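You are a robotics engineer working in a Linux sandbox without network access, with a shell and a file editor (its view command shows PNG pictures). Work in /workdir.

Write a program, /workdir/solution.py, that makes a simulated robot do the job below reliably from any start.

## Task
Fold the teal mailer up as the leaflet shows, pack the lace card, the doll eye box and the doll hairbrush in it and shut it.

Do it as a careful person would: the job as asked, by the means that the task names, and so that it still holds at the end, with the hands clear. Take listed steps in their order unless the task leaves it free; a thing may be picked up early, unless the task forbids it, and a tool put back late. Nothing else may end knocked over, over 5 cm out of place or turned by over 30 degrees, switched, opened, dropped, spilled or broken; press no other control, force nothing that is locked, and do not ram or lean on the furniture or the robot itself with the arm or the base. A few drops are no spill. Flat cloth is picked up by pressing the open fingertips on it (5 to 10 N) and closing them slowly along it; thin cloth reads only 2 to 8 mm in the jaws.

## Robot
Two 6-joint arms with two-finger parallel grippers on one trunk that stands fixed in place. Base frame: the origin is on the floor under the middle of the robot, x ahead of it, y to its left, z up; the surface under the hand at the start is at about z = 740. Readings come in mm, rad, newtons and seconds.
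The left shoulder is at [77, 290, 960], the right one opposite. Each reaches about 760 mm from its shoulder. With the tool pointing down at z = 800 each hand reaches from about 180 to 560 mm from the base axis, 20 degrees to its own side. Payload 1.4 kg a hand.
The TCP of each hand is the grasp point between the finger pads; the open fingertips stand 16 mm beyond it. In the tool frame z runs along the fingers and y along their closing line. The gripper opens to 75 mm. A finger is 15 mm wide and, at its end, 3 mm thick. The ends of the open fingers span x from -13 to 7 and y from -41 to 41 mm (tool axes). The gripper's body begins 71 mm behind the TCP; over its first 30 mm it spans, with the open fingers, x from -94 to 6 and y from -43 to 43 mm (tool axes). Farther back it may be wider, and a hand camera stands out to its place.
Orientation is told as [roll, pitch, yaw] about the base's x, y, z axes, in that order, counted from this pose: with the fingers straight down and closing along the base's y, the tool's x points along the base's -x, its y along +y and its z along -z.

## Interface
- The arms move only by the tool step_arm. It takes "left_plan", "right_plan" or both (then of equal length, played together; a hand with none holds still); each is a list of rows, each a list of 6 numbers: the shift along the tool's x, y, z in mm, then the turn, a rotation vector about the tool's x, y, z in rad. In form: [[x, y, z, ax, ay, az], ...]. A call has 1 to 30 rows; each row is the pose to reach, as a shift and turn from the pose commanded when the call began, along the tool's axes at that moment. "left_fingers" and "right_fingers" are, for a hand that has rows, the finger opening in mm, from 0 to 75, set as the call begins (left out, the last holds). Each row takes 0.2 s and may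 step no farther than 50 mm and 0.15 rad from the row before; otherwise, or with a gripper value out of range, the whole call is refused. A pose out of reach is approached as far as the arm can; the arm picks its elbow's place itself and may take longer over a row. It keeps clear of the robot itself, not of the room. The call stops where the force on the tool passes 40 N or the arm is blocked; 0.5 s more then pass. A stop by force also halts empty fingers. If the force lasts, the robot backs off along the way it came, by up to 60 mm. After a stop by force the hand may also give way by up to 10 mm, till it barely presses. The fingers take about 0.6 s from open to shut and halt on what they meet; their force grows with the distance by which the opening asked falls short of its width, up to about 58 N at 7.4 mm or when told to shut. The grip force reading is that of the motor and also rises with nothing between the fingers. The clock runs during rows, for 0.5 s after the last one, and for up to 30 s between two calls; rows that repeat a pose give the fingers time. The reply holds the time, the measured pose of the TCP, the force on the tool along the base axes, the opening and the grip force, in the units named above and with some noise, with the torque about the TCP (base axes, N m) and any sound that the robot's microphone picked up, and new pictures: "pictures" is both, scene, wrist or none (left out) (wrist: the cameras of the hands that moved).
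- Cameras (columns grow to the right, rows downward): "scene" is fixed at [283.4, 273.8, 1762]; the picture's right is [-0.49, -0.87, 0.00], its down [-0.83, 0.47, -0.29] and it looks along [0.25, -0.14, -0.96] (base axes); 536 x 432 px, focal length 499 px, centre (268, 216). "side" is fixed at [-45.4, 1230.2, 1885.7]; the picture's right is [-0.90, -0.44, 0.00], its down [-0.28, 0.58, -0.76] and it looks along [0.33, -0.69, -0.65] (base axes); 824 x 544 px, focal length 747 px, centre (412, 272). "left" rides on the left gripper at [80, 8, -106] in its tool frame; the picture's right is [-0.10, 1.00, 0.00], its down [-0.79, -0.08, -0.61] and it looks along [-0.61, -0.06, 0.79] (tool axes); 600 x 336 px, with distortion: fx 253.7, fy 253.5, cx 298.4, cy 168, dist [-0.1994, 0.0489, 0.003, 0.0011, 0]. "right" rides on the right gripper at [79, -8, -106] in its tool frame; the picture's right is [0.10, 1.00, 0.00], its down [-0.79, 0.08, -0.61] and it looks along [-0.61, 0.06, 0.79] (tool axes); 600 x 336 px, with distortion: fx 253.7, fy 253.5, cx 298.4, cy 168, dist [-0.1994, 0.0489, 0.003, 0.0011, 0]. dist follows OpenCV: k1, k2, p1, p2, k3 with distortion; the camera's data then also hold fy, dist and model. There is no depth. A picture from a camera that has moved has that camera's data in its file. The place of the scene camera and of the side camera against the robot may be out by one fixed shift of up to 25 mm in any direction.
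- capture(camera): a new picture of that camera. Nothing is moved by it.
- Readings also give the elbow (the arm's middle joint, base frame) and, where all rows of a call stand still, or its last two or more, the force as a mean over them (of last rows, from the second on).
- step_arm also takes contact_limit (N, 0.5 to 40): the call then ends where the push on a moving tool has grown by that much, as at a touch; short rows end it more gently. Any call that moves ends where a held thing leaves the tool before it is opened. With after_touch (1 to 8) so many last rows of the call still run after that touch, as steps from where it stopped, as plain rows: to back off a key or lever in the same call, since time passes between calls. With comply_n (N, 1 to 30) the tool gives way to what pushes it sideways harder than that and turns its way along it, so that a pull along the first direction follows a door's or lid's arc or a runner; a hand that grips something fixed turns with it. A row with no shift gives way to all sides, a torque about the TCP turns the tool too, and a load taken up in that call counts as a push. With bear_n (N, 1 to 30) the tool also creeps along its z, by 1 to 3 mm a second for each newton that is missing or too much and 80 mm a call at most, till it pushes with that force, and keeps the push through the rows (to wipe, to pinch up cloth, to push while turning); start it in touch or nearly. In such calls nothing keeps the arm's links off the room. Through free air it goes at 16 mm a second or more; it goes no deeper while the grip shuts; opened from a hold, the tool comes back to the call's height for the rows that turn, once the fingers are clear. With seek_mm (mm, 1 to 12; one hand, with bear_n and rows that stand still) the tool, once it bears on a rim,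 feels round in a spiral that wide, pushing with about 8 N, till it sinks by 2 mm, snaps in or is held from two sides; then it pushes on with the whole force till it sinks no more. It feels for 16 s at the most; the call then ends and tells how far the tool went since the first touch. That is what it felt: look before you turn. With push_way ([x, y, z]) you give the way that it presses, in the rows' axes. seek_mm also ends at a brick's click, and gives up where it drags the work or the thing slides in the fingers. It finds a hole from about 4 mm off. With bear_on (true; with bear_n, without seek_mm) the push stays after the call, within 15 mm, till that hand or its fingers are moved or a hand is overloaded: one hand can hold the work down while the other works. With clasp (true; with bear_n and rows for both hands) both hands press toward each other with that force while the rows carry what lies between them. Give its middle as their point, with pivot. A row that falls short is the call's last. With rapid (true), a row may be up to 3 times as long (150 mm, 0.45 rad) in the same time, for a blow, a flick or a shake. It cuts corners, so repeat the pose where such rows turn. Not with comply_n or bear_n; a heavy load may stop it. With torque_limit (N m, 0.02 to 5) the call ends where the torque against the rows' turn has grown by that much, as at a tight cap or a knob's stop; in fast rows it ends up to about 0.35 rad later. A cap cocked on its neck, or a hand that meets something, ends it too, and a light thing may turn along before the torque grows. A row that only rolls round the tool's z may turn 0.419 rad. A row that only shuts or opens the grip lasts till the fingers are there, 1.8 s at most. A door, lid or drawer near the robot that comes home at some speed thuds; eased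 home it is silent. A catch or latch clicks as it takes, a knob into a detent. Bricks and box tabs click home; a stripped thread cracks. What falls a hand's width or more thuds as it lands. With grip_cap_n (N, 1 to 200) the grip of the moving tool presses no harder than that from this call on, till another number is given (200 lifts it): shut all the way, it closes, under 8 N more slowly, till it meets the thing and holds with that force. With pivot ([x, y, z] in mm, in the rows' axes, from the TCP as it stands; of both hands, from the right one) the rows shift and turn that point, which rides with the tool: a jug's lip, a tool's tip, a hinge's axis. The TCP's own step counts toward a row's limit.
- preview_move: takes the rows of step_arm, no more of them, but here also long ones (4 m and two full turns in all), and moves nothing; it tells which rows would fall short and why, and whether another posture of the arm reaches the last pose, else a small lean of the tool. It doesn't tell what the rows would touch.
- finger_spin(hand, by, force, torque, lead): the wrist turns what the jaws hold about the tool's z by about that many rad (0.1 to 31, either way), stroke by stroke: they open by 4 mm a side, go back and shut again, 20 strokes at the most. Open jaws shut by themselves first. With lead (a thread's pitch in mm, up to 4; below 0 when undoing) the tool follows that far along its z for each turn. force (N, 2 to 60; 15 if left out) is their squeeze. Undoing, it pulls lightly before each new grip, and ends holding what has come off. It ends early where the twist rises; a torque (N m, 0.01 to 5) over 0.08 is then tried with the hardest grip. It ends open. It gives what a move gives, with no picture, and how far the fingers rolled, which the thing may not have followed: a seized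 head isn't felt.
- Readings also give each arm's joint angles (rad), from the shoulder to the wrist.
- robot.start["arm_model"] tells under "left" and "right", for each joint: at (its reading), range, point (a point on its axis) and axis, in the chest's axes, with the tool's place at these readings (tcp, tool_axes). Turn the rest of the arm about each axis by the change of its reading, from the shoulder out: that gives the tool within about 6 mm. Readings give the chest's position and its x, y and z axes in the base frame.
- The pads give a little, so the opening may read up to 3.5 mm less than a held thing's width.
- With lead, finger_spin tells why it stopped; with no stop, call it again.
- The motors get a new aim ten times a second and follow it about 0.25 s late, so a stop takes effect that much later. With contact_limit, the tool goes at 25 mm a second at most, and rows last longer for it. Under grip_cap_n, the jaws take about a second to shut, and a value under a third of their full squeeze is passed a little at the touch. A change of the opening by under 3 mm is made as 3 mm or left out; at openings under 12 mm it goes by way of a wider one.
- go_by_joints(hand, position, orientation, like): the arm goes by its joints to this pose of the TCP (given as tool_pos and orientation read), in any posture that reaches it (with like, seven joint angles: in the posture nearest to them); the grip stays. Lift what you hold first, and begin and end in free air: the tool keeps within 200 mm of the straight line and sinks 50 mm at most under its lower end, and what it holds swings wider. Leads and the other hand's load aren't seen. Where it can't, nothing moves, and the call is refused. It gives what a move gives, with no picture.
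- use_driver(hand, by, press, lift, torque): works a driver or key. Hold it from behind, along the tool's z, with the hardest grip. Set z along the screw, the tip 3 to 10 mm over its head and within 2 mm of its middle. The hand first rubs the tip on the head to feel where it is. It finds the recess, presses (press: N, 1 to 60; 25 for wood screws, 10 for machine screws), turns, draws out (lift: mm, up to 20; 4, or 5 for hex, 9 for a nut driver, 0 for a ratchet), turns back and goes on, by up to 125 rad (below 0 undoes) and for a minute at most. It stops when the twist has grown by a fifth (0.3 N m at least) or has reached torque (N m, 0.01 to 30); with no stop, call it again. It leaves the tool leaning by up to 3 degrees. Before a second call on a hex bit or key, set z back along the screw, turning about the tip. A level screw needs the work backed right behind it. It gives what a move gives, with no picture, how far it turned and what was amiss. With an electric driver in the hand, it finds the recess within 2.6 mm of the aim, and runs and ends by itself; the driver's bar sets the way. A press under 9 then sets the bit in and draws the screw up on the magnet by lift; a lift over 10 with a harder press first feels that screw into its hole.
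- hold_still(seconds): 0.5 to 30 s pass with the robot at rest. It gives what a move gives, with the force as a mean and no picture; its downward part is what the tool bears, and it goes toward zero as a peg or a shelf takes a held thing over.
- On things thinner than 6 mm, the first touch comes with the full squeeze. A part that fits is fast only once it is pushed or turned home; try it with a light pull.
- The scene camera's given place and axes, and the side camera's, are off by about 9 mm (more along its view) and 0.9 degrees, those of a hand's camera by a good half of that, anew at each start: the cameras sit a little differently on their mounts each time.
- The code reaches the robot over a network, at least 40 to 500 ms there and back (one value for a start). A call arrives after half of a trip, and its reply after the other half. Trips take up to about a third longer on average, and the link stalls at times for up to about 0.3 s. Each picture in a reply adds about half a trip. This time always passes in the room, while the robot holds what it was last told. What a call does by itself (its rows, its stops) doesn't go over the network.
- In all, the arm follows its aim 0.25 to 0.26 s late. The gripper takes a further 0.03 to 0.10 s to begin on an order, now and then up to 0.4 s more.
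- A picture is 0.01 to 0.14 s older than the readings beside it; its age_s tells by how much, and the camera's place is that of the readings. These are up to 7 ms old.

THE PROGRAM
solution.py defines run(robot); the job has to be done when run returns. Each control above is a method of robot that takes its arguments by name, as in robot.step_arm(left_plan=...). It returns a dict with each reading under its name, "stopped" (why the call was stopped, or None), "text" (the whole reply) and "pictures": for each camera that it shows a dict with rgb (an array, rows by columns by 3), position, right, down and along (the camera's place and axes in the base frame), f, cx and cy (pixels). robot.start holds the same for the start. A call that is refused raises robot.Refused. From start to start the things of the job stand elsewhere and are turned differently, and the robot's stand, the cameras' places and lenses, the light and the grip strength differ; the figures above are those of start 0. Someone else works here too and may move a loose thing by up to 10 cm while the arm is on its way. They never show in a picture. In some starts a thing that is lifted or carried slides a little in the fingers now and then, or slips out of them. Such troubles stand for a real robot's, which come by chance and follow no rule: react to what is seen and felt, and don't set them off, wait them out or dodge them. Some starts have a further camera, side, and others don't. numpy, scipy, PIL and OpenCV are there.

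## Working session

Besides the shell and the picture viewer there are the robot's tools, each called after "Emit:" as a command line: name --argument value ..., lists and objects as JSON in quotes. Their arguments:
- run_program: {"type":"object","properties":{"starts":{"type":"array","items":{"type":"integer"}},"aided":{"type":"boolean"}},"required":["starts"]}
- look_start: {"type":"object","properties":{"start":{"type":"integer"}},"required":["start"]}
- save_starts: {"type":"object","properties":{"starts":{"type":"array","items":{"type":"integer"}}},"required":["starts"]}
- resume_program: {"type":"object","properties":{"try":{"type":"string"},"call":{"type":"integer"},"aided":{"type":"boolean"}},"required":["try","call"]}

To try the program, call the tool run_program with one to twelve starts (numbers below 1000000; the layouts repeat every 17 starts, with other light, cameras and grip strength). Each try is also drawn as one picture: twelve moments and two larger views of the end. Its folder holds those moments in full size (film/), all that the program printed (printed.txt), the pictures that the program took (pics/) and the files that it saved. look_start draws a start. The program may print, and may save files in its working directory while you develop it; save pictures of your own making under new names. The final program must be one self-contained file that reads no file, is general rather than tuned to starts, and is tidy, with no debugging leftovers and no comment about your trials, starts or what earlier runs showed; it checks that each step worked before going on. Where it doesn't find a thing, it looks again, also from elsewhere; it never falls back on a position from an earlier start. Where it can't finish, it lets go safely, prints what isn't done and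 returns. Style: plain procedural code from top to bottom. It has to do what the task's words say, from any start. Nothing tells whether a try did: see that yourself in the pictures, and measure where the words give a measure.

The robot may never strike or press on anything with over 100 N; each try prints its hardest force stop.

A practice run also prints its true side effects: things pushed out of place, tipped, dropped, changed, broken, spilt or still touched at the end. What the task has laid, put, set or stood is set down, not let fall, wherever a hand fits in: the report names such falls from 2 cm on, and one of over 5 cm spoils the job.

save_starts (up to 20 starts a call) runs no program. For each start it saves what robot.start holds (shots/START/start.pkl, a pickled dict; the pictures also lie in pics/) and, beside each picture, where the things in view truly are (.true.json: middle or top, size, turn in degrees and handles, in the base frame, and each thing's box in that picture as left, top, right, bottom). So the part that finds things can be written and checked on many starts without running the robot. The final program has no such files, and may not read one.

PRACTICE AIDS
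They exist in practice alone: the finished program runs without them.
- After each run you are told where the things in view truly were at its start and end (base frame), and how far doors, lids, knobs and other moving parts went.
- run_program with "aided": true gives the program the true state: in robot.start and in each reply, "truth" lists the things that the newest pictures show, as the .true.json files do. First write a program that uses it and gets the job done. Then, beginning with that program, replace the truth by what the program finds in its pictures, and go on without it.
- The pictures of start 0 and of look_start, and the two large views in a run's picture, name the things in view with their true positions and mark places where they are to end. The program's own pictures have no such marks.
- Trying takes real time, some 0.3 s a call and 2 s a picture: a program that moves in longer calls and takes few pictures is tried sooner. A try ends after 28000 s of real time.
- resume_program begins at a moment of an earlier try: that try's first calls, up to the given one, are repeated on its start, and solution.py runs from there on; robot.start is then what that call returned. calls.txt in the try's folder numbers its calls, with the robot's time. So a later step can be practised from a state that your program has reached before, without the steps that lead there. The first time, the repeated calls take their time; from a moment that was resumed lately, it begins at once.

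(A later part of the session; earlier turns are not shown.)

```bash
cd /workdir && cat src/a_math.py src/b_arm.py src/c_mailer.py
```

```text
"""Folds a roll-end mailer with two arms, packs three things in it and shuts it.

Lengths are in mm and poses are 4 x 4 matrices in the world frame, in which the table top is z = TABLE.
"""
import re
from types import SimpleNamespace

import cv2
import numpy as np
from scipy.ndimage import map_coordinates
from scipy.sparse.csgraph import dijkstra
from scipy.spatial.distance import cdist
from scipy.spatial.transform import Rotation

TABLE = 740.0
HANDS = ("left", "right")
S = SimpleNamespace(clicks=0, carrying=False)


class Trouble(Exception):
    """A step has failed for good."""


# ---------------------------------------------------------------- geometry

DOWN = np.diag([-1.0, 1.0, -1.0])
UP = np.array([0.0, 0.0, 1.0])


def vec(*x):
    return np.array(x[0] if len(x) == 1 else x, float)


def unit(v):
    v = np.asarray(v, float)
    return v / (np.linalg.norm(v, axis=-1, keepdims=True) + 1e-12)


def turn(rotvec):
    return cv2.Rodrigues(np.asarray(rotvec, float))[0]


def rotvec_of(R):
    return Rotation.from_matrix(R).as_rotvec()


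def frame(R, p):
    M = np.eye(4)
    M[:3, :3], M[:3, 3] = R, p
    return M


def inverse(M):
    return frame(M[:3, :3].T, -M[:3, :3].T @ M[:3, 3])


def apply(M, X):
    return np.asarray(X, float) @ M[:3, :3].T + M[:3, 3]


def nudge(x):
    """The pose of a shift x[:3] and a turn x[3:6]."""
    return frame(turn(x[3:6]), x[:3])


def twist_of(M):
    return np.r_[M[:3, 3], rotvec_of(M[:3, :3])]


def on_table(x, y, yaw, z=TABLE):
    return frame(turn([0, 0, yaw]), [x, y, z])


def squared_up(R):
    u, _, v = np.linalg.svd(R)
    return u @ v


def wrap(angle, period=2 * np.pi):
    return (angle + period / 2) % period - period / 2


def jacobian(f, x, steps):
    r = f(x)
    return r, np.stack([(f(x + np.eye(len(x))[i] * s) - r) / s for i, s in enumerate(steps)], 1)


# ---------------------------------------------------------------- the arms' model

JOINTS = [0, 1, 3, 4, 5, 6]
CHEST = vec(0, 0, 960)
TIP = vec(-0.7, 0, 16)
STIFFNESS = vec(80, 80, 80, 10, 10, 10)
FRICTION = vec(4, 14.5, 11, 9, 7, 8) / 1000
# What is estimated for an arm, as (expected, spread): joint offsets, flex under weight (rad per N m),
# backlash, the place of its base and the place of its camera on the mount.
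ARM_GUESS = np.r_[np.zeros(6), vec(0, 0.75, 2.5, 9, 9, 0) / 1000, vec(3, 1.2, 1, 0.8, 1.6, 0.7) / 1000, np.zeros(12)]
ARM_SPREAD = np.r_[vec(10, 15, 15, 20, 25, 45) / 1000, vec(0.01, 0.5, 1, 3, 5, 0.01) / 1000, np.full(6, 0.001),
                   [1, 1, 1, 0.002, 0.002, 0.002], [4, 4, 8, 0.007, 0.007, 0.007]]


def read_pose(reply, hand):
    return frame(Rotation.from_euler("xyz", reply[hand + "_orientation"]).as_matrix() @ DOWN, reply[hand + "_tool_pos"])


def camera_pose(picture):
    return frame(squared_up(vec([picture["right"], picture["down"], picture["along"]]).T), picture["position"])


def make_arm(start, hand):
    model = start["arm_model"][hand]
    arm = SimpleNamespace(
        at=vec(model["at"])[JOINTS], limits=vec(model["range"])[JOINTS], axes=unit(vec(model["axis"])[JOINTS]),
        points=vec(model["point"])[JOINTS] + CHEST, home=frame(squared_up(vec(model["tool_axes"]).T), model["tcp"] + CHEST),
        mount=inverse(read_pose(start, hand)) @ camera_pose(start["pictures"][hand]),
        errors=ARM_GUESS.copy(), commanded=read_pose(start, hand), opening=start[hand + "_grip_width"])
    arm.q, arm.aim, arm.way, arm.push = arm.at.copy(), arm.at.copy(), np.zeros(6), np.zeros(3)
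    arm.extra, arm.contact = np.zeros(3), TIP
    return arm


def forward(arm, q):
    """The TCP's pose as the motors read it, with each joint's axis and a point on it."""
    M, axes, points = np.eye(4), np.zeros((6, 3)), np.zeros((6, 3))
    for i in range(6):
        axes[i], points[i] = M[:3, :3] @ arm.axes[i], M[:3, :3] @ arm.points[i] + M[:3, 3]
        R = turn(arm.axes[i] * (q[i] - arm.at[i]))
        M = M @ frame(R, arm.points[i] - R @ arm.points[i])
    return M @ arm.home, axes, points


def solve_joints(arm, goal, q):
    """Joint angles near q for a pose as the motors read it, and how far they miss it."""
    weights, q = vec(1, 1, 1, 200, 200, 200), np.array(q)
    for _ in range(60):
        M, axes, points = forward(arm, q)
        miss = np.r_[goal[:3, 3] - M[:3, 3], rotvec_of(goal[:3, :3] @ M[:3, :3].T)] * weights
        if np.linalg.norm(miss) < 0.02:
            break
        Jm = np.vstack([np.cross(axes, M[:3, 3] - points).T, axes.T]) * weights[:, None]
        step = np.linalg.solve(Jm.T @ Jm + 20 * np.eye(6), Jm.T @ miss)
        q = np.clip(q + step * min(1, 0.4 / (abs(step).max() + 1e-12)), *arm.limits.T)
    return q, np.linalg.norm(miss)


def weight_torques(arm, q):
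    M, axes, points = forward(arm, q)
    links = [(1.47, 2, points[1:3].mean(0)), (0.98, 3, points[2:4].mean(0)), (0.47, 4, points[3:5].mean(0)),
             (0.4, 5, points[5]), (0.7, 6, apply(M, [-44, 0, -90]))]
    lever = np.stack([axes[:, 1], -axes[:, 0], np.zeros(6)], 1)
    torques = np.zeros(6)
    for mass, n, middle in links:
        torques[:n] += 9.81e-3 * mass * ((middle - points[:n]) * lever[:n]).sum(1)
    return torques


def base_pose(arm, errors, stand):
    foot = frame(np.eye(3), arm.points[0])
    chest = frame(np.eye(3), CHEST)
    return chest @ nudge(stand) @ inverse(chest) @ foot @ nudge(errors[18:24]) @ inverse(foot)


def link_angles(errors, q, way, torques):
    return q + errors[:6] + errors[6:12] * torques - errors[12:18] * way


def true_pose(hand):
    """Where the TCP really is, by the last readings."""
    arm = S.arms[hand]
    q = link_angles(arm.errors, arm.q, arm.way, weight_torques(arm, arm.q))
    return base_pose(arm, arm.errors, S.stand) @ forward(arm, q)[0]


def true_mount(arm):
    return arm.mount @ nudge(arm.errors[24:30])


def motor_angles(hand, goal, near):
    """The motor angles, backlash aside, that bring the TCP to a true pose, and how far they miss it."""
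    arm = S.arms[hand]
    q, miss = solve_joints(arm, inverse(base_pose(arm, arm.errors, S.stand)) @ goal, near + arm.errors[:6])
    q = q - arm.errors[:6] - arm.errors[6:12] * weight_torques(arm, q)
    return q, miss + 200 * np.abs(q - np.clip(q, *arm.limits.T)).sum()


# ---------------------------------------------------------------- moving

def call(name, **arguments):
    """Runs a control of the robot and keeps its readings."""
    reply = getattr(S.robot, name)(**arguments)
    if "left_tool_pos" in reply:
        S.reply = reply
        S.clicks += reply["text"].count("click")
        for hand, arm in S.arms.items():
            arm.q = solve_joints(arm, read_pose(reply, hand), vec(reply[hand + "_joint angles"])[JOINTS])[0]
            arm.way = np.clip((arm.aim - arm.q) / (0.5 * FRICTION), -1, 1)
    return reply


def between(A, B, step, angle=0.1):
    """Even poses from A (left out) to B."""
    w, d = rotvec_of(B[:3, :3] @ A[:3, :3].T), B[:3, 3] - A[:3, 3]
    n = int(max(1, np.ceil(np.linalg.norm(d) / step), np.ceil(np.linalg.norm(w) / angle)))
    return [frame(turn(w * i / n) @ A[:3, :3], A[:3, 3] + d * i / n) for i in range(1, n + 1)]


def send(aims, fingers=None, **options):
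    """Plays lists of motor aims, one list a hand, in as many calls as they need.

    Card that comes free between the fingers ends a call; unless a thing is being carried, the rest is then played on.
    """
    rows = {hand: [] for hand in aims}
    for i in range(max(len(a) for a in aims.values())):
        legs = {hand: (rows[hand][-1] if i else (S.arms[hand].commanded, None), a[min(i, len(a) - 1)]) for hand, a in aims.items()}
        legs = {hand: (last[0], forward(S.arms[hand], aim)[0], aim) for hand, (last, aim) in legs.items()}
        n = max(len(between(A, B, 48, 0.145)) for A, B, _ in legs.values())
        for hand, (A, B, aim) in legs.items():
            w, d = rotvec_of(B[:3, :3] @ A[:3, :3].T), B[:3, 3] - A[:3, 3]
            rows[hand] += [(frame(turn(w * k / n) @ A[:3, :3], A[:3, 3] + d * k / n), aim) for k in range(1, n + 1)]
    for first in range(0, len(next(iter(rows.values()))), 30):
        arguments = dict(options)
        for hand in aims:
            arm, part = S.arms[hand], rows[hand][first:first + 30]
            arguments[hand + "_plan"] = [twist_of(inverse(arm.commanded) @ pose).tolist() for pose, _ in part]
            arm.commanded, arm.aim = part[-1][0], solve_joints(arm, *part[-1])[0]
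            if fingers and fingers.get(hand) is not None:
                arguments[hand + "_fingers"] = arm.opening = float(fingers[hand])
        reply = call("step_arm", **arguments)
        if reply["stopped"]:
            done = first + int((re.findall(r"row (\d+)", reply["stopped"]) or [1])[0]) - 1
            rest = {hand: [aim for _, aim in rows[hand][done:]] if hand in aims else [arm.aim] for hand, arm in S.arms.items()}
            for hand, arm in S.arms.items():
                arm.commanded, arm.aim = read_pose(reply, hand), arm.q.copy()
            if "left the tool" in reply["stopped"] and not S.carrying:
                return send(rest, fingers, **options)
            break
        for hand in aims:
            if f"{hand} hand out of reach" in reply["text"]:
                jump(hand, true_pose(hand))
                raise Trouble(f"the {hand} arm was held back")
    return reply


def aims_along(hand, path, pushes):
    """Motor aims that lead the TCP through true poses in spite of friction and backlash, exerting these forces."""
    arm = S.arms[hand]
    lash = arm.errors[12:18]
    before, way, aims = arm.q - lash * arm.way, arm.way.copy(), []
    for pose, force in zip(path, pushes):
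        q, miss = motor_angles(hand, pose, before)
        if miss > 3:
            raise Trouble(f"the {hand} hand cannot reach {pose[:3, 3].round()}")
        way = np.clip(way + (q - before) / 0.0012, -1, 1)
        M, axes, points = forward(arm, q)
        torques = np.cross(axes, apply(M, arm.contact) - points) @ force / 1000
        aims.append(np.clip(q + way * (FRICTION + lash) + torques / STIFFNESS, *arm.limits.T))
        before = q
    arm.goal, arm.push = path[-1], pushes[-1]
    return aims


def rows_to(hand, poses, step, push):
    """Poses and forces, row by row, of straight lines through poses; push (N) is one force for all or one for each."""
    arm, path, pushes = S.arms[hand], [], []
    last, last_force = arm.goal, arm.push
    for pose, force in zip(poses, np.broadcast_to(np.zeros(3) if push is None else push, (len(poses), 3))):
        leg = between(last, pose, step, min(0.13, 0.03 + step / 200))
        leg += [pose] * (int(np.linalg.norm(force - last_force) / 2) - len(leg))
        path += leg
        pushes += list(np.linspace(last_force, force, len(leg) + 1)[1:])
        last, last_force = pose, force
    return path, pushes


def follow(hand, poses, step=20, fingers=None, push=None, rest=1, **options):
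    """Moves in straight lines through true poses, step mm to a row."""
    path, pushes = rows_to(hand, poses, step, push)
    return send({hand: aims_along(hand, path + path[-1:] * rest, pushes + pushes[-1:] * rest)}, {hand: fingers}, **options)


def settle(hand, within=0.8):
    """Works off what is left between the hand and its goal in free air."""
    arm = S.arms[hand]
    for _ in range(4):
        if np.linalg.norm(true_pose(hand)[:3, 3] - arm.goal[:3, 3]) < within:
            break
        short = motor_angles(hand, arm.goal, arm.q)[0] - (arm.q - arm.errors[12:18] * arm.way)
        pushing = np.sign(short) * (arm.aim - arm.q) > 0.5 * FRICTION
        aim = np.where(pushing, arm.aim + short, arm.q + short + 0.85 * np.sign(short) * FRICTION)
        send({hand: [np.where(abs(short) > 0.001, aim, arm.aim)] * 2})


def jump(hand, pose):
    """Goes to a true pose by the joints, which also makes the commanded pose known."""
    arm = S.arms[hand]
    q = motor_angles(hand, pose, arm.q)[0]
    arm.commanded, arm.aim, arm.goal = forward(arm, q)[0], q, pose
    angles = Rotation.from_matrix(arm.commanded[:3, :3] @ DOWN).as_euler("xyz")
    return call("go_by_joints", hand=hand, position=arm.commanded[:3, 3].tolist(), orientation=angles.tolist(),
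                like=np.insert(q, 2, 0).tolist())




def felt(hand):
    """The force (N) that the fingertips exert, from how far the joints trail their aims."""
    arm = S.arms[hand]
    M, axes, points = forward(arm, arm.q)
    levers = np.cross(axes, apply(M, TIP) - points) / 1000 / (STIFFNESS * FRICTION)[:, None]
    return np.linalg.lstsq(levers, (arm.aim - arm.q) / FRICTION, rcond=None)[0]


def fingertip(hand):
    return apply(true_pose(hand), TIP)


def guide(hand, poses, axes, pushes, most, step=8, fingers=None):
    """Leads the fingertips through poses against a load, pushing harder where they trail.

    The pushes expected and the most that is added to them (N) are given along each pose's own axes.
    """
    arm, count = S.arms[hand], len(poses)
    for pose, R, push in zip(poses, np.broadcast_to(axes, (count, 3, 3)), np.broadcast_to(pushes, (count, 3))):
        follow(hand, [pose], step=step, fingers=fingers, push=R @ (push + arm.extra), rest=0)
        M, joints, points = forward(arm, arm.q)
        levers = np.cross(joints, apply(M, TIP) - points)
        give = levers.T @ (levers / STIFFNESS[:, None]) / 1000
        more = 0.7 * np.linalg.solve(give + 1.5 * np.eye(3), apply(pose, TIP) - fingertip(hand))
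        arm.extra = np.clip(arm.extra + R.T @ more, -vec(most), most)
# ---------------------------------------------------------------- the mailer's model
# The mailer's frame lies on the table under the middle of its floor: u runs to the lid, v to the left.

CARD = 2.8
HALF_DEPTH, HALF_WIDTH, WALL = 61.5, 98.0, 73.0
SIDES = {"left": 1, "right": -1}


def make_panels():
    """Each panel as it lies in the flat blank: its parent, a point on its crease, its way from there, its outline."""
    def both(half):
        return half + [(u, -v) for u, v in half[::-1]]

    ear = [(62.8, 94.5), (131.7, 94.5), (129.5, 127), (115.8, 151.5), (68, 151.5), (63.5, 149)]
    rows = [("floor", None, (0, 0), (1, 0), both([(-61.5, 98), (61.5, 98)])),
            ("front", "floor", (-61.5, 0), (-1, 0), both([(-61.5, 94.5), (-133.8, 94.5), (-133.8, 11), (-127, 8), (-123, 2)])),
            ("back", "floor", (61.5, 0), (1, 0), both([(61.5, 94.5), (134.5, 94.5)])),
            ("lid", "back", (134.5, 0), (1, 0), both([(134.5, 87), (253, 87)])),
            ("tuck", "lid", (253, 0), (1, 0), both([(253, 81.8), (300.4, 81.6), (312.5, 76.1), (318.8, 64.2)]))]
    sided = [("front ear", "front", 94.5, [(-u, v) for u, v in ear]), ("back ear", "back", 94.5, ear),
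             ("wing", "lid", 87, [(135.5, 87), (246, 87), (223.7, 149.9), (186.8, 149.9), (169.8, 138.1), (153.1, 123.1), (142, 107.4)]),
             ("outer", "floor", 98, [(-62.3, 98), (62.3, 98), (62.3, 171), (-62.3, 171)]),
             ("top", "{} outer", 171, [(-58.5, 171), (58.5, 171), (58.2, 178), (-58.2, 178)]),
             ("inner", "{} top", 178, [(-58.2, 178), (58.2, 178), (55.2, 248.2), (-55.2, 248.2)])]
    for side, s in SIDES.items():
        rows += [(f"{side} {name}", parent.format(side), (0, s * crease), (0, s), [(u, s * v) for u, v in outline])
                 for name, parent, crease, outline in sided]
    panels = {}
    for name, parent, crease, way, outline in rows:
        outline = vec(outline)
        if cv2.contourArea(outline.astype(np.float32), True) < 0:
            outline = outline[::-1]
        panels[name] = SimpleNamespace(parent=parent, crease=vec(*crease, CARD / 2), axis=np.cross([*way, 0], UP), outline=outline)
    return panels


PANELS = make_panels()
FOLDS = list(PANELS)[1:]


def make_mailer(x, y, yaw):
    return SimpleNamespace(place=vec(x, y, yaw), angles=dict.fromkeys(FOLDS, 0.0))


def panel_poses(mailer):
    """For each panel, the pose that takes its points in the flat blank to the world. Angles are in degrees."""
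    poses = {"floor": on_table(*mailer.place)}
    for name in FOLDS:
        panel = PANELS[name]
        R = turn(panel.axis * np.radians(mailer.angles[name]))
        poses[name] = poses[panel.parent] @ frame(R, panel.crease - R @ panel.crease)
    return poses


def inside(outline, points):
    a, b = outline, np.roll(outline, -1, 0)
    x, y = points[:, :1], points[:, 1:2]
    crossing = (a[:, 1] > y) != (b[:, 1] > y)
    return (crossing & (x < a[:, 0] + (y - a[:, 1]) * (b[:, 0] - a[:, 0]) / (b[:, 1] - a[:, 1] + 1e-12))).sum(1) % 2 == 1


def make_rims():
    """Points along the panels' outlines: (panel's number, place, outward normal)."""
    rows = []
    for number, panel in enumerate(PANELS.values()):
        for a, b in zip(panel.outline, np.roll(panel.outline, -1, 0)):
            length, (du, dv) = np.linalg.norm(b - a), unit(b - a)
            if length > 10:
                rows += [(number, *(a + (b - a) * t / length), 0, dv, -du, 0) for t in np.linspace(3, length - 3, int(length / 5))]
    rows = vec(rows)
    return rows[:, 0].astype(int), rows[:, 1:4], rows[:, 4:7]


RIM_PANEL, RIM_POINT, RIM_NORMAL = make_rims()


def ray_hits(poses, eye, points):
    """For rays from the eye through the points: the share of the way at which each meets each panel (else inf)."""
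    shares = np.full((len(points), len(PANELS)), np.inf)
    for number, (name, panel) in enumerate(PANELS.items()):
        back = inverse(poses[name])
        e, p = apply(back, eye), apply(back, points)
        face = CARD if e[2] > CARD / 2 else 0.0
        share = (e[2] - face) / (e[2] - p[:, 2] + 1e-12)
        hit = (share > 0) & inside(panel.outline, e + share[:, None] * (p - e))
        shares[hit, number] = share[hit]
    return shares
```

```bash
cd /workdir && cat src/d_vision.py src/d_vision2.py src/e_start.py
```

```text
# ---------------------------------------------------------------- seeing

# A finger's edges as its camera sees them (tool frame, y from the finger's inner face).
FINGER_CORNERS = vec([[9.32, 2.24, 8.31], [9.34, 7.37, -20.41], [9.78, 21.58, -48.43],
                      [10.83, -0.86, 12.37], [-2.44, -1.52, 10.53], [-43.19, 0.97, -34.16]])


def project(picture, camera, points):
    local = (np.asarray(points, float) - camera[:3, 3]) @ camera[:3, :3]
    depth = np.maximum(local[..., 2], 1e-3)
    x, y = np.clip(local[..., 0] / depth, -9, 9), np.clip(local[..., 1] / depth, -9, 9)
    if "dist" in picture:
        k1, k2, p1, p2, k3 = picture["dist"]
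        r = x * x + y * y
        grow = 1 + r * (k1 + r * (k2 + r * k3))
        x, y = x * grow + 2 * p1 * x * y + p2 * (r + 2 * x * x), y * grow + p1 * (r + 2 * y * y) + 2 * p2 * x * y
    return np.stack([picture["f"] * x + picture["cx"], picture.get("fy", picture["f"]) * y + picture["cy"]], -1)


def take_view(name):
    """A new picture, with what is known of its camera's place."""
    view = SimpleNamespace(name=name, picture=call("capture", camera=name)["pictures"][name])
    rgb = view.picture["rgb"].astype(np.float32)
    view.teal, view.bright = (rgb[..., 1] + rgb[..., 2]) / 2 - rgb[..., 0], rgb[..., 1]
    if name in HANDS:
        arm = S.arms[name]
        view.q, view.way, view.opening = arm.q.copy(), arm.way.copy(), S.reply[name + "_grip_width"]
        view.torques = weight_torques(arm, arm.q)
        view.camera = true_pose(name) @ true_mount(arm)
    else:
        view.camera = S.fixed_cameras.setdefault(name, camera_pose(view.picture))
    return view


def from_above(view, image, corner, size, z=TABLE, pitch=2.0):
    """An image of the view laid on a level plane; its rows run along x and its columns along y from the corner."""
    x, y = np.meshgrid(*[corner[i] + np.arange(0, size[i], pitch) for i in (0, 1)], indexing="ij")
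    pixels = project(view.picture, view.camera, np.stack([x, y, np.full_like(x, z)], -1)).astype(np.float32)
    return cv2.remap(image, pixels[..., 0], pixels[..., 1], cv2.INTER_LINEAR)


def profiles(image, pixels, normals, reach):
    offsets = np.arange(-reach - 5, reach + 5.01, 0.5)
    at = pixels[:, None] + offsets[None, :, None] * normals[:, None]
    return offsets, map_coordinates(image, [at[..., 1], at[..., 0]], order=1, cval=np.nan)


def step_place(offsets, values, best):
    """The middle of the fall in each profile around its sample number best + 10."""
    falls, rows, near = np.nan_to_num(values[:, :-2] - values[:, 2:]), np.arange(len(best)), np.arange(-4, 5)
    weights = np.clip(falls[rows[:, None], best[:, None] + 9 + near], 0, None)
    weights = np.clip(weights - 0.3 * weights.max(1, keepdims=True), 0, None)
    return offsets[best + 10] + 0.5 * (weights @ near) / (weights.sum(1) + 1e-9)


def picture_normals(view, camera, points, tangents, outward):
    pixels = project(view.picture, camera, points)
    along = unit(project(view.picture, camera, points + 0.3 * tangents) - pixels)
    normals = np.c_[along[:, 1], -along[:, 0]]
    return pixels, normals * np.sign(((project(view.picture, camera, points + 0.3 * outward) - pixels) * normals).sum(1))[:, None]


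def find_rims(view, camera, mailer, reach):
    """Where the mailer's silhouette lies in a picture, within reach pixels of where the model has it."""
    poses, eye = panel_poses(mailer), camera[:3, 3]
    stack = vec(list(poses.values()))[RIM_PANEL]
    R, origin = stack[:, :3, :3], stack[:, :3, 3]
    flat = RIM_POINT + UP * CARD * (((eye - origin) * R[:, :, 2]).sum(1) > CARD / 2)[:, None]
    points, outward = np.einsum("nij,nj->ni", R, flat) + origin, np.einsum("nij,nj->ni", R, RIM_NORMAL)
    tangents, sight = np.cross(outward, R[:, :, 2]), points - eye
    across = unit(np.cross(tangents, sight))
    across *= np.sign((across * outward).sum(1))[:, None]
    pixel = np.linalg.norm(sight, axis=1, keepdims=True) / view.picture["f"]
    keep = (ray_hits(poses, eye, points - 0.3 * outward).min(1) > 0.985) & (unit(sight) @ camera[:3, 2] > 0.47)
    keep &= abs((unit(sight) * R[:, :, 2]).sum(1)) > 0.12
    for gap in (1.0, 3.5):
        keep &= np.isinf(ray_hits(poses, eye, points + across * pixel * gap).min(1))
    pixels, normals = picture_normals(view, camera, points[keep], tangents[keep], outward[keep])
    offsets, teal = profiles(view.teal, pixels, normals, reach)
    bright = np.nan_to_num(profiles(view.bright, pixels, normals, reach)[1])
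    fall = np.nan_to_num(teal[:, :-4] - teal[:, 4:], nan=-1)[:, 8:-8]
    inner, outer = teal[:, 5:-15], teal[:, 20:]
    fall[~((bright[:, 20:] > 62) & (outer < 0.45 * inner) & (inner > 0.22 * bright[:, 5:-15]))] = -1
    best = (fall / (1 + (offsets[10:-10] / (2 * reach)) ** 2)).argmax(1)
    found = fall[np.arange(len(best)), best] > 9
    seen = pixels + step_place(offsets, teal, best)[:, None] * normals
    return SimpleNamespace(panel=RIM_PANEL[keep][found], flat=flat[keep][found], seen=seen[found], normals=normals[found],
                           expected=RIM_PANEL[keep])


def rim_misses(view, camera, poses, rims):
    stack = poses[rims.panel]
    points = np.einsum("nij,nj->ni", stack[:, :3, :3], rims.flat) + stack[:, :3, 3]
    return ((project(view.picture, camera, points) - rims.seen) * rims.normals).sum(1)


def fit_pose(pose, find, misses, spread, reaches):
    """Refines a camera's pose by edges; gives it with the information (inverse covariance) that the edges hold."""
    x, information, good = np.zeros(6), np.zeros((6, 6)), 0
    for reach in reaches:
        edges = find(pose @ nudge(x), reach)
        if len(edges.seen) < 12:
            return pose, np.zeros((6, 6)), 0
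        for _ in range(4):
            r, Jm = jacobian(lambda y: misses(pose @ nudge(y), edges), x, spread * 1e-3)
            weights = 1 / (1 + (r / (reach / 7)) ** 2) / (reach / 4) ** 2
            information = Jm.T @ (Jm * weights[:, None])
            x = x - np.linalg.solve(information + np.diag(spread ** -2.0), Jm.T @ (weights * r) + x / spread ** 2)
        good = int((abs(r) < 0.6).sum())
    return pose @ nudge(x), information, good


def locate_camera(view, mailer, spread, reaches):
    poses = vec(list(panel_poses(mailer).values()))
    return fit_pose(view.camera, lambda camera, reach: find_rims(view, camera, mailer, reach),
                    lambda camera, rims: rim_misses(view, camera, poses, rims), spread, reaches)


def find_fingers(view, mount, reach):
    """Where the fingers' edges lie in a hand's picture, within reach pixels of where this mount has them."""
    lines = [(0, 1, 8, (0, 1, 0)), (1, 2, 8, (0, 1, 0)), (0, 3, 1, (0, 0, 1))]
    if view.opening > 20:
        lines += [(3, 4, 3, (0, -1, 0)), (4, 5, 8, (0, -1, 0))]
    rows = []
    for a, b, count, outward in lines:
        along = FINGER_CORNERS[b] - FINGER_CORNERS[a]
        for t in np.linspace(0, 1, count + 2)[1:-1]:
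            rows += [vec([FINGER_CORNERS[a] + t * along + (0, view.opening / 2, 0), unit(along), outward]) * (1, s, 1) for s in (-1, 1)]
    points, tangents, outward = vec(rows).transpose(1, 0, 2)
    pixels, normals = picture_normals(view, mount, points, tangents, outward)
    offsets, bright = profiles(view.bright, pixels, normals, reach)
    level = np.log(np.nan_to_num(bright) + 25)
    rise = np.where(bright[:, 6:-14] < 75, (level[:, 4:] - level[:, :-4])[:, 8:-8], 0)
    best = rise.argmax(1)
    found = rise[np.arange(len(best)), best] > 0.3
    seen = pixels + step_place(offsets, -bright, best)[:, None] * normals
    return SimpleNamespace(points=points[found], seen=seen[found], normals=normals[found])


def locate_mount(view):
    arm = S.arms[view.name]
    return fit_pose(true_mount(arm), lambda mount, reach: find_fingers(view, mount, reach),
                    lambda mount, e: ((project(view.picture, mount, e.points) - e.seen) * e.normals).sum(1),
                    ARM_SPREAD[24:], (20, 12, 6, 3, 3))


def search_blank(views):
    """The place (x, y, yaw) at which the flat blank best covers the teal on the table, and the share covered."""
    corner, size, pitch = vec(-150, -800), (1400, 1600), 5.0
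    teal = sum(from_above(v, (v.teal > 0.25 * v.bright + 4).astype(np.float32), corner, size, pitch=pitch) for v in views)
    score, best = np.where(teal > 0.5, 1.0, -0.15).astype(np.float32), (-np.inf, None)
    for yaw in np.radians(np.arange(-180, 180, 3)):
        shape = np.zeros((141, 141), np.float32)
        for panel in PANELS.values():
            cells = (panel.outline @ turn([0, 0, yaw])[:2, :2].T / pitch + 70)[:, ::-1]
            cv2.fillPoly(shape, [np.round(cells).astype(np.int32)], 1.0)
        rim = cv2.dilate(shape, np.ones((9, 9))) - shape
        _, value, _, (column, row) = cv2.minMaxLoc(cv2.matchTemplate(score, shape - rim, cv2.TM_CCORR) / shape.sum())
        if value > best[0]:
            best = value, vec(*(corner + pitch * (vec(row, column) + 70)), yaw)
    return best[1], best[0]


# ---------------------------------------------------------------- calibrating

STAND_SPREAD = vec(6, 6, 15, 0.02, 0.02, 0.01)
FIXED_SPREAD = vec(18, 18, 25, 0.016, 0.016, 0.016)
POSE_NOISE = vec(0.3, 0.3, 0.3, 0.0012, 0.0012, 0.0012)


def whitener(information, noise):
    """A matrix that scales a pose's miss to unit spread, given the edges' information and the model's own noise."""
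    covariance = np.linalg.inv(information + np.diag((300 * noise) ** -2.0)) + np.diag(noise ** 2)
    return np.linalg.cholesky(np.linalg.inv(covariance)).T


def add_sighting(view, wide):
    """Keeps where a hand's camera stood against the flat blank and against its own fingers."""
    spread = vec(12, 12, 12, 0.04, 0.04, 0.04) if wide else vec(5, 5, 5, 0.015, 0.015, 0.015)
    camera, information, good = locate_camera(view, S.mailer, spread, (36, 24, 14, 8, 4, 3, 3) if wide else (16, 8, 4, 3, 3))
    mount, mount_information, mount_good = locate_mount(view)
    if good < 60:
        return False
    S.sightings.append(SimpleNamespace(
        hand=view.name, q=view.q, way=view.way, torques=view.torques, stay=len(S.stays) - 1,
        camera=inverse(on_table(*S.mailer.place)) @ camera, white=whitener(information, POSE_NOISE),
        mount=mount, mount_white=whitener(mount_information * (mount_good > 20), 5 * POSE_NOISE)))
    return True


def calibrate():
    """Fits both arms' errors, the stand's and the blank's places to all sightings so far."""
    def misses(x, sighting):
        arm = S.arms[sighting.hand]
        errors, stand, place = x[:30], x[30:36], x[36:]
        mount = arm.mount @ nudge(errors[24:])
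        tool = base_pose(arm, errors, stand) @ forward(arm, link_angles(errors, sighting.q, sighting.way, sighting.torques))[0]
        return np.r_[sighting.white @ twist_of(inverse(on_table(*place) @ sighting.camera) @ tool @ mount),
                     sighting.mount_white @ twist_of(inverse(sighting.mount) @ mount)]

    x = np.r_[S.arms["left"].errors, S.arms["right"].errors, S.stand, np.ravel(S.stays)]
    guess = np.r_[ARM_GUESS, ARM_GUESS, np.zeros(6), np.ravel(S.stays)]
    spread = np.r_[ARM_SPREAD, ARM_SPREAD, STAND_SPREAD, [40, 40, 0.2] * len(S.stays)]
    for _ in range(3):
        normal, slope, sizes = np.diag(spread ** -2.0), (x - guess) / spread ** 2, []
        for sighting in S.sightings:
            used = np.r_[30 * HANDS.index(sighting.hand) + np.arange(30), 60:66, 66 + 3 * sighting.stay + np.arange(3)]
            r, Jm = jacobian(lambda y: misses(y, sighting), x[used], spread[used] * 1e-3)
            weights = np.repeat([1 / (1 + (part ** 2).sum() / 40) for part in (r[:6], r[6:])], 6)
            normal[np.ix_(used, used)] += Jm.T @ (Jm * weights[:, None])
            slope[used] += Jm.T @ (weights * r)
            sizes.append((np.linalg.norm(r[:6]), np.linalg.norm(r[6:])))
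        x = x - np.linalg.solve(normal, slope)
    S.arms["left"].errors, S.arms["right"].errors, S.stand = x[:30], x[30:60], x[60:66]
    S.stays = list(x[66:].reshape(-1, 3))
    S.mailer.place = S.stays[-1].copy()
    return vec(sizes)


# ---------------------------------------------------------------- following the mailer

VIEW_SPREAD = {True: vec(0.6, 0.6, 0.6, 0.002, 0.002, 0.002), False: vec(1.5, 1.5, 1.5, 0.0015, 0.0015, 0.0015)}


def fit_mailer(views, shift, folds, reaches):
    """Fits the mailer's place (off by about shift mm) and these folds (name: degrees of doubt) to its silhouette."""
    names, count = list(folds), 3 + len(folds)
    guess = np.r_[S.mailer.place, [S.mailer.angles[n] for n in names], np.zeros(6 * len(views))]
    spread = np.r_[shift, shift, shift / 150, list(folds.values()), np.ravel([VIEW_SPREAD[v.name in HANDS] for v in views])]

    def shaped(x):
        return SimpleNamespace(place=x[:3], angles={**S.mailer.angles, **dict(zip(names, x[3:count]))})

    x = guess.copy()
    for reach in reaches:
        rims = [find_rims(v, v.camera @ nudge(x[count + 6 * i:][:6]), shaped(x), reach) for i, v in enumerate(views)]
        for _ in range(3):
            steps = spread * 1e-3
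            poses = [vec(list(panel_poses(shaped(x + np.eye(len(x))[k] * steps[k] * (k < count))).values())) for k in range(count + 1)]
            normal, slope, good = np.diag(spread ** -2.0), (x - guess) / spread ** 2, np.zeros(len(PANELS))
            for i, (view, edges) in enumerate(zip(views, rims)):
                own = np.arange(6) + count + 6 * i
                r, camera_part = jacobian(lambda y: rim_misses(view, view.camera @ nudge(y), poses[-1], edges), x[own], steps[own])
                camera = view.camera @ nudge(x[own])
                Jm = np.column_stack([(rim_misses(view, camera, poses[k], edges) - r) / steps[k] for k in range(count)] + [camera_part])
                weights, used = 1 / (1 + (r / (reach / 7)) ** 2) / (reach / 3) ** 2, np.r_[:count, own]
                normal[np.ix_(used, used)] += Jm.T @ (Jm * weights[:, None])
                slope[used] += Jm.T @ (weights * r)
                good += np.bincount(edges.panel[abs(r) < 1], minlength=len(PANELS))
            x = x - np.linalg.solve(normal, slope)
    S.mailer = shaped(x)
    return dict(zip(PANELS, good)), np.sqrt(np.diag(np.linalg.inv(normal)))[:count]
# ---------------------------------------------------------------- getting ready

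PARKED = {hand: frame(turn([0, 0, 0.5 * s]) @ DOWN, [230, 430 * s, 1020]) for hand, s in SIDES.items()}


def begin(robot):
    S.robot, S.reply, S.stand = robot, robot.start, np.zeros(6)
    S.arms = {hand: make_arm(robot.start, hand) for hand in HANDS}
    S.fixed_cameras, S.sightings, S.stays, S.obstacles = {}, [], [], []
    for hand in HANDS:
        here = read_pose(robot.start, hand)
        jump(hand, frame(here[:3, :3], [*here[:2, 3], max(here[2, 3], 1000)]))
        follow(hand, [PARKED[hand]], step=45)


def viewpoints(hand, count, seed):
    """Varied poses of a hand from which its camera sees much of the blank, in a short order."""
    arm, random, chosen = S.arms[hand], np.random.default_rng(seed), []
    middle = apply(on_table(*S.mailer.place), [40, 0, 0])
    for _ in range(300 * count):
        place = middle + random.uniform((-130, -200, 70), (60, 200, 190))
        heading = np.arctan2(*(place - arm.points[0])[1::-1])
        R = turn([0, 0, heading + random.uniform(-1.6, 1.6)]) @ turn([*random.uniform(-0.6, 0.6, 2), 0]) @ DOWN
        pose = frame(R, place)
        eye, sight = apply(pose, [80, 0, -106]), R @ vec(-0.4, 0, 0.9)
        if sight[2] > -0.65 or np.linalg.norm(eye + sight * (TABLE - eye[2]) / sight[2] - middle) > 110:
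            continue
        if min(eye[0], place[0]) < 210 or place[0] > 560:
            continue
        q, miss = motor_angles(hand, pose, arm.q)
        if miss < 0.5 and min((q - arm.limits[:, 0]).min(), (arm.limits[:, 1] - q).min()) > 0.15:
            chosen.append((q, pose))
        if len(chosen) == count:
            break
    return sorted(chosen, key=lambda c: c[0][5])


def swing(hand, q, fingers=None):
    """Moves by the joints to these motor angles."""
    arm = S.arms[hand]
    n = int(np.ceil(max(abs(q - arm.q) / vec(0.08, 0.08, 0.08, 0.12, 0.12, 0.14)))) + 1
    send({hand: [arm.q + (q - arm.q) * min(i / n, 1) for i in range(1, n + 3)]}, {hand: fingers})
    arm.goal = true_pose(hand)


def learn_arm(hand, count, seed=0):
    """Looks at the flat blank from many poses and calibrates the arm by it."""
    for number, (q, _) in enumerate(viewpoints(hand, count, seed)):
        swing(hand, q, fingers=75 * (number % 2))
        call("hold_still", seconds=0.5)
        known = sum(s.hand == hand for s in S.sightings)
        if add_sighting(take_view(hand), wide=known < 4) and known in (0, 1, 3):
            calibrate()
    return calibrate()
```

```bash
cd /workdir && cat src/f_hand.py src/g_fold.py
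```

```text
# ---------------------------------------------------------------- keeping clear

def make_hand_balls():
    """Balls that fill the hand (tool frame): middle, radius and the sign with which each follows the opening."""
    balls = []
    for z, back, thick in ((14, -7.5, 3.3), (6, -10, 4), (-4, -17, 5), (-15, -27, 7), (-28, -39, 11), (-44, -55, 19), (-62, -90, 20)):
        for x in np.linspace(back + thick / 2, 8 - thick / 2, 2 + int((8 - back) / max(thick, 9))):
            balls += [(x, s * thick / 2, z, thick / 2, s) for s in (-1, 1)]
    balls += [(x, y, -86, 16, 0) for x in np.linspace(-80, -8, 4) for y in np.linspace(-31, 31, 4)]
    balls += [(-44, 0, z, 32, 0) for z in (-115, -140, -166)] + [(-82, 0, -112, 16, 0)]
    balls += [(x, 0, z, 8, 0) for x, z in ((0, -120), (20, -119), (40, -118), (60, -117))] + [(88, 0, -113, 22, 0)]
    return vec(balls)


HAND_BALLS = make_hand_balls()
FINGERTIP = HAND_BALLS[:, 2] > -10
PLATFORM = (vec(-300, -430, 815), vec(150, 430, 892))


def make_panel_sides():
    """For each panel, the lines (normal, distance) around it."""
    sides = np.zeros((len(PANELS), 8, 3))
    for number, panel in enumerate(PANELS.values()):
        hull = cv2.convexHull(panel.outline.astype(np.float32))[:, 0].astype(float)
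        normals = unit(np.roll(hull, -1, 0) - hull)[:, ::-1] * (1, -1)
        sides[number] = np.c_[normals, (normals * hull).sum(1)][np.arange(8) % len(hull)]
    return sides


PANEL_SIDES = make_panel_sides()


def arm_balls(hand, q, opening):
    """The middles and radii of balls that fill a hand and its arm at these motor angles."""
    arm = S.arms[hand]
    M, axes, points = forward(arm, link_angles(arm.errors, q, 0, weight_torques(arm, q)))
    middles = apply(M, HAND_BALLS[:, :3] + np.outer(HAND_BALLS[:, 4], (0, opening / 2, 0)))
    along = unit(points[3] - points[2])
    over = np.cross(along, axes[2])
    bend = points[2] + 60 * (0.97 * over + 0.24 * along) * np.sign(np.dot(over, points[2] - points[1]) + 1e-9)
    links = [(points[4] + 25 * axes[4], 38), (points[3], 38), ((points[3] + points[4]) / 2, 36), (points[2], 50)]
    links += [(bend + t * (points[3] - bend), 36) for t in np.linspace(0, 0.8, 5)]
    links += [(points[1] + t * (points[2] - points[1]), 45) for t in (0.3, 0.55, 0.8)]
    middles = np.vstack([middles, [p for p, _ in links]])
    return apply(base_pose(arm, arm.errors, S.stand), middles), np.r_[HAND_BALLS[:, 3], [r for _, r in links]]


def panel_gaps(poses, middles, radii):
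    """The gap between each panel and each ball."""
    local = np.einsum("pji,pnj->pni", poses[:, :3, :3], middles - poses[:, None, :3, 3])
    beside = (np.einsum("pki,pni->pnk", PANEL_SIDES[..., :2], local[..., :2]) - PANEL_SIDES[:, None, :, 2]).max(2)
    return np.hypot(np.maximum(beside, 0), np.maximum(abs(local[..., 2] - CARD / 2) - CARD / 2, 0)) - radii


def box_gaps(box, middles, radii):
    return np.linalg.norm(middles - np.clip(middles, *box), axis=1) - radii


def guarded_balls(hand, aim):
    """Balls along an arm's commanded pose, as large as the robot keeps clear of its other arm."""
    M, _, points = forward(S.arms[hand], aim)
    middles = np.vstack([np.linspace(points[2], points[3], 7), np.linspace(points[3], points[4], 3)[1:],
                         np.linspace(points[5], apply(M, [-44, 0, -100]), 2)])
    return middles, np.r_[[66] * 7, [48] * 4]


def balls_gap(a, b):
    return (cdist(a[0], b[0]) - a[1][:, None] - b[1]).min()


def other(hand):
    return HANDS[1 - HANDS.index(hand)]


def surroundings(hand):
    """A function that tells how much room a hand and its arm have at given motor angles and opening."""
    poses, mate = vec(list(panel_poses(S.mailer).values())), S.arms[other(hand)]
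    mate_balls, mate_guard = arm_balls(other(hand), mate.q, mate.opening), guarded_balls(other(hand), mate.aim)

    def room(q, opening):
        middles, radii = arm_balls(hand, q, opening)
        gaps = [(middles[:, 2] - TABLE - radii).min(), panel_gaps(poses, middles, radii).min(),
                balls_gap((middles, radii), mate_balls) - 10, balls_gap(guarded_balls(hand, q), mate_guard) + 10,
                box_gaps(PLATFORM, middles[:-3], radii[:-3]).min() - 15]
        return min(gaps + [box_gaps(box, middles, radii).min() for box in S.obstacles])
    return room


def joint_line(a, b):
    count = int(np.ceil(max(abs(b - a) / vec(0.07, 0.07, 0.08, 0.12, 0.12, 0.14)))) + 1
    return list(np.linspace(a, b, count + 1)[1:])


def posture(hand, pose):
    """The motor angles for a true pose, or None where it is out of reach."""
    arm = S.arms[hand]
    heading = arm.axes[0, 2] * np.arctan2(*(apply(pose, [-44, 0, -166]) - arm.points[0])[1::-1])
    for seed in (arm.q, *[vec(heading, 0.5, 1.6, 0.6, 1.57, roll) for roll in (0, 1.5, -1.5)]):
        q, miss = motor_angles(hand, pose, seed)
        if miss < 1:
            return q
    return None


def travel(hand, pose, fingers=None):
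    """Takes a hand through free air to a true pose, by a detour where the direct way is too tight."""
    arm, room, random = S.arms[hand], surroundings(hand), np.random.default_rng(0)
    opening, end = arm.opening if fingers is None else fingers, posture(hand, pose)
    if end is None:
        raise Trouble(f"the {hand} hand cannot reach {pose[:3, 3].round()}")
    widest, ends = max(opening, arm.opening), [(arm.q, true_pose(hand)), (end, pose)]
    slack = [(q, room(q, widest)) for q, _ in ends]

    def is_clear(a, b):
        return all(room(q, widest) > min([22] + [gap - 2 + 25 * abs(q - e).max() for e, gap in slack]) for q in joint_line(a, b))

    def stop_near(q, at):
        shift = random.normal(0, 40, 3) + (UP - at[:3, 2]) * random.uniform(0, 120)
        return motor_angles(hand, frame(at[:3, :3], at[:3, 3] + shift), q)[0]

    stops, links = [arm.q, end], np.zeros((2, 2))
    links[0, 1] = is_clear(arm.q, end) * (1e-3 + np.linalg.norm(end - arm.q))
    for attempt in range(150):
        lengths, previous = dijkstra(links, directed=False, indices=0, return_predecessors=True)
        if np.isfinite(lengths[1]):
            break
        stop = stop_near(*ends[attempt % 2])
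        if attempt % 5 == 4:
            stop = stop + (motor_angles(hand, PARKED[hand], arm.q)[0] - stop) * random.uniform(0.3, 1, 6)
        if room(stop, widest) > 22:
            links = np.pad(links, (0, 1))
            for i in np.argsort([np.linalg.norm(s - stop) for s in stops])[:6].tolist() + [0, 1]:
                links[i, -1] = links[i, -1] or is_clear(stops[i], stop) * np.linalg.norm(stops[i] - stop)
            stops.append(stop)
    else:
        raise Trouble(f"the {hand} hand finds no free way to {pose[:3, 3].round()}")
    aims, at = [], 1
    while at:
        aims, at = joint_line(stops[previous[at]], stops[at]) + aims, previous[at]
    way = np.sign(end - ([arm.q] + aims)[-2])
    arm.goal, arm.push, arm.extra = pose, np.zeros(3), np.zeros(3)
    return send({hand: aims + [end + way * (FRICTION + arm.errors[12:18])] * 2}, {hand: fingers})


# ---------------------------------------------------------------- placing the fingertips

def attitude(pointing, camera_side):
    """The tool's axes for fingers that point one way, with the hand's camera (tool x) toward another."""
    z = unit(pointing)
    x = unit(camera_side - z * np.dot(camera_side, z))
    return vec([x, np.cross(z, x), z]).T


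def leaning(way, degrees):
    """Pointing down, and by so many degrees along a level way."""
    return unit(way) * np.sin(np.radians(degrees)) - UP * np.cos(np.radians(degrees))


def tip_at(R, point, tip=TIP):
    return frame(R, vec(point) - R @ tip)
# ---------------------------------------------------------------- working on the mailer

def spot(u, v, z):
    """A point given in the mailer's frame."""
    return apply(on_table(*S.mailer.place), [u, v, z])


def way(u, v, z=0.0):
    """A direction given in the mailer's frame."""
    return on_table(*S.mailer.place)[:3, :3] @ vec(u, v, z)


def bearing(degrees):
    """A level direction, counted from the mailer's u toward its v."""
    return way(np.cos(np.radians(degrees)), np.sin(np.radians(degrees)))


def aimed(heading, lean, camera):
    """The tool's axes for fingers that lean toward one bearing with the camera toward another."""
    return attitude(leaning(bearing(heading), lean), bearing(camera))


def slanted(along, across, camera):
    """The tool's axes for fingers that lean by so many degrees toward the mailer's u and v."""
    return attitude(way(*np.tan(np.radians([along, across])), -1), bearing(camera))


def resting(R, point, opening=0.0):
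    """The pose in which the middle of the fingertips is over a point and their lowest corner as high as it."""
    corners = vec([(x, y, 0) for x in (-6.8, 6.7) for y in (-opening / 2 - 3.3, opening / 2 + 3.3)]) @ R.T
    return tip_at(R, point - UP * corners[:, 2].min())


def raised(pose, shift):
    return frame(pose[:3, :3], pose[:3, 3] + shift)


def on_panel(name, angles, point):
    """Where a point of the flat blank gets to with some folds at other angles."""
    return apply(panel_poses(SimpleNamespace(place=S.mailer.place, angles={**S.mailer.angles, **angles}))[name], point)


def press_down(hand, R, point, opening=0.0, force=12.0):
    """Sets the fingertips on a point and leaves them pressing there."""
    pose = resting(R, point, opening)
    travel(hand, raised(pose, 28 * UP), opening)
    follow(hand, [raised(pose, 6 * UP)], step=8)
    follow(hand, [pose, pose], step=2, push=[0 * UP, -force * UP])


def lift_off(hand, height=28):
    pose = tip_at(S.arms[hand].goal[:3, :3], fingertip(hand))
    follow(hand, [pose, raised(pose, height * UP)], step=12)


def drag(hand, point, R, goal, force=6.0):
    """Slides the blank to a place, under the open fingertips of one hand."""
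    press_down(hand, R, point, opening=75, force=force)
    start, pose = S.mailer.place, S.arms[hand].goal
    count = int(max(np.hypot(*(goal - start)[:2]) / 8, abs(goal[2] - start[2]) / 0.03)) + 2
    moves = [on_table(*place) @ inverse(on_table(*start)) for place in np.linspace(start, goal, count)[1:]]
    along = unit(apply(moves[-1], point) - point)
    follow(hand, [pose] + [move @ pose for move in moves], step=12, push=force * (0.6 * along - UP), rest=2)
    S.mailer.place = vec(goal)
    follow(hand, [S.arms[hand].goal], push=-force * UP)
    lift_off(hand)


def panel_at(name, angle):
    """A panel's pose with its own fold at another angle."""
    return panel_poses(SimpleNamespace(place=S.mailer.place, angles={**S.mailer.angles, name: angle}))[name]


def sweep(hand, name, point, attitudes, angles, pushes, most):
    """Leads the fingertips round a crease with a point of its panel; forces are along the flat blank's axes."""
    poses = [panel_at(name, angle) for angle in angles]
    guide(hand, [tip_at(attitudes(angle), apply(M, point)) for angle, M in zip(angles, poses)], [M[:3, :3] for M in poses], pushes, most)
    S.mailer.angles[name] = angles[-1]


def rub_up(hand, name, point, attitudes, end):
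    """Raises a flap by friction: shut fingers, set down beside a point of its edge, bear on it and carry it round its crease."""
    panel, start = PANELS[name], S.mailer.angles[name]
    outward = np.cross(UP, panel.axis)
    angles = np.linspace(start, end, 2 + int((end - start) / 7))
    poses = [panel_at(name, angle) for angle in angles]
    edge, out = apply(poses[0], (*point, 0)), way(*outward)

    def at(place, angle=start):
        return resting(attitudes(angle), place + 3.3 * out - (edge[2] - TABLE) * UP)

    travel(hand, at(edge + 11 * out + 28 * UP), 0)
    follow(hand, [at(edge + 10 * out + 7 * UP)], step=10)
    firm = np.interp(angles, (0, 60, 90), (8, 8, 8) if start < 4 else (5.5, 2, 1))
    follow(hand, [at(edge + 7 * out), at(edge), at(edge)], step=2, push=[-UP, -1.5 * UP, -firm[0] * out - 1.5 * UP])
    guide(hand, [at(apply(M, (*point, 0)), angle) for angle, M in zip(angles[1:], poses[1:])], [M[:3, :3] for M in poses[1:]],
          [1.5 * UP - f * outward for f in firm[1:]], abs(panel.axis) + 2.5 * UP)
    S.mailer.angles[name] = end


def let_go(hand, shift):
    follow(hand, [raised(true_pose(hand), 0 * UP), raised(S.arms[hand].goal, shift)], step=10)


def bear(hand, *forces):
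    """Presses with one force after the other, from wherever the fingertips have got to."""
    for force in forces:
        follow(hand, [tip_at(S.arms[hand].goal[:3, :3], fingertip(hand))], step=8, push=force)


def stand_by(*hands):
    """Takes hands to where they are out of the way and their cameras see the mailer."""
    for hand in hands:
        s = SIDES[hand]
        travel(hand, tip_at(slanted(0, -25 * s, 90 * s), spot(-10, 160 * s, 190)), 75)


def turned(pose, point, rotation):
    """A pose turned about a point by a rotation vector."""
    R = turn(rotation)
    return frame(R, point - R @ point) @ pose


def pinch_poses(name, point, R, span, angles):
    """Poses of a hand with one fingertip beside a flap's edge and the other on its crease, as it tilts about that."""
    axis = way(*PANELS[name].axis)
    out = np.cross(UP, axis)
    middle = spot(*point, 0) - out * (span / 2 - 1.5)
    start = turned(resting(R, middle, span + 5), middle + out * span / 2, -axis * CARD / span)
    return [turned(start, middle - out * (span / 2 + 3) + CARD * UP, axis * np.radians(angle)) for angle in angles]


def pinch_up(hand, name, point, R, end, span):
    """Raises a flat flap: pinches it between its edge and its crease and tilts the hand. Tells whether the pinch held."""
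    poses = pinch_poses(name, point, R, span, np.r_[0, 0.3, np.linspace(6, end, 8), 0.62 * end])
    travel(hand, raised(poses[0], 28 * UP), span + 5)
    follow(hand, [raised(poses[0], 6 * UP)], step=8)
    settle(hand)
    follow(hand, poses[:2], step=2, push=[0 * UP, -15 * UP])
    follow(hand, poses[1:2], push=-15 * UP, fingers=0, rest=8, grip_cap_n=9)
    follow(hand, poses[2:-1], step=14, push=-13 * UP)
    held = S.reply[hand + "_grip_width"] > span - 14
    rep(hand,'w%s'%S.reply[hand+'_grip_width'],(hand,))
    follow(hand, poses[-1:], step=14, push=-8 * UP)
    follow(hand, poses[-1:], push=-8 * UP, fingers=75, rest=1, grip_cap_n=200)
    follow(hand, [poses[-1], raised(poses[-1], -30 * poses[-1][:3, 2])], step=12)
    S.mailer.angles[name] = (0.57 * end - 7) * held
    return held
```

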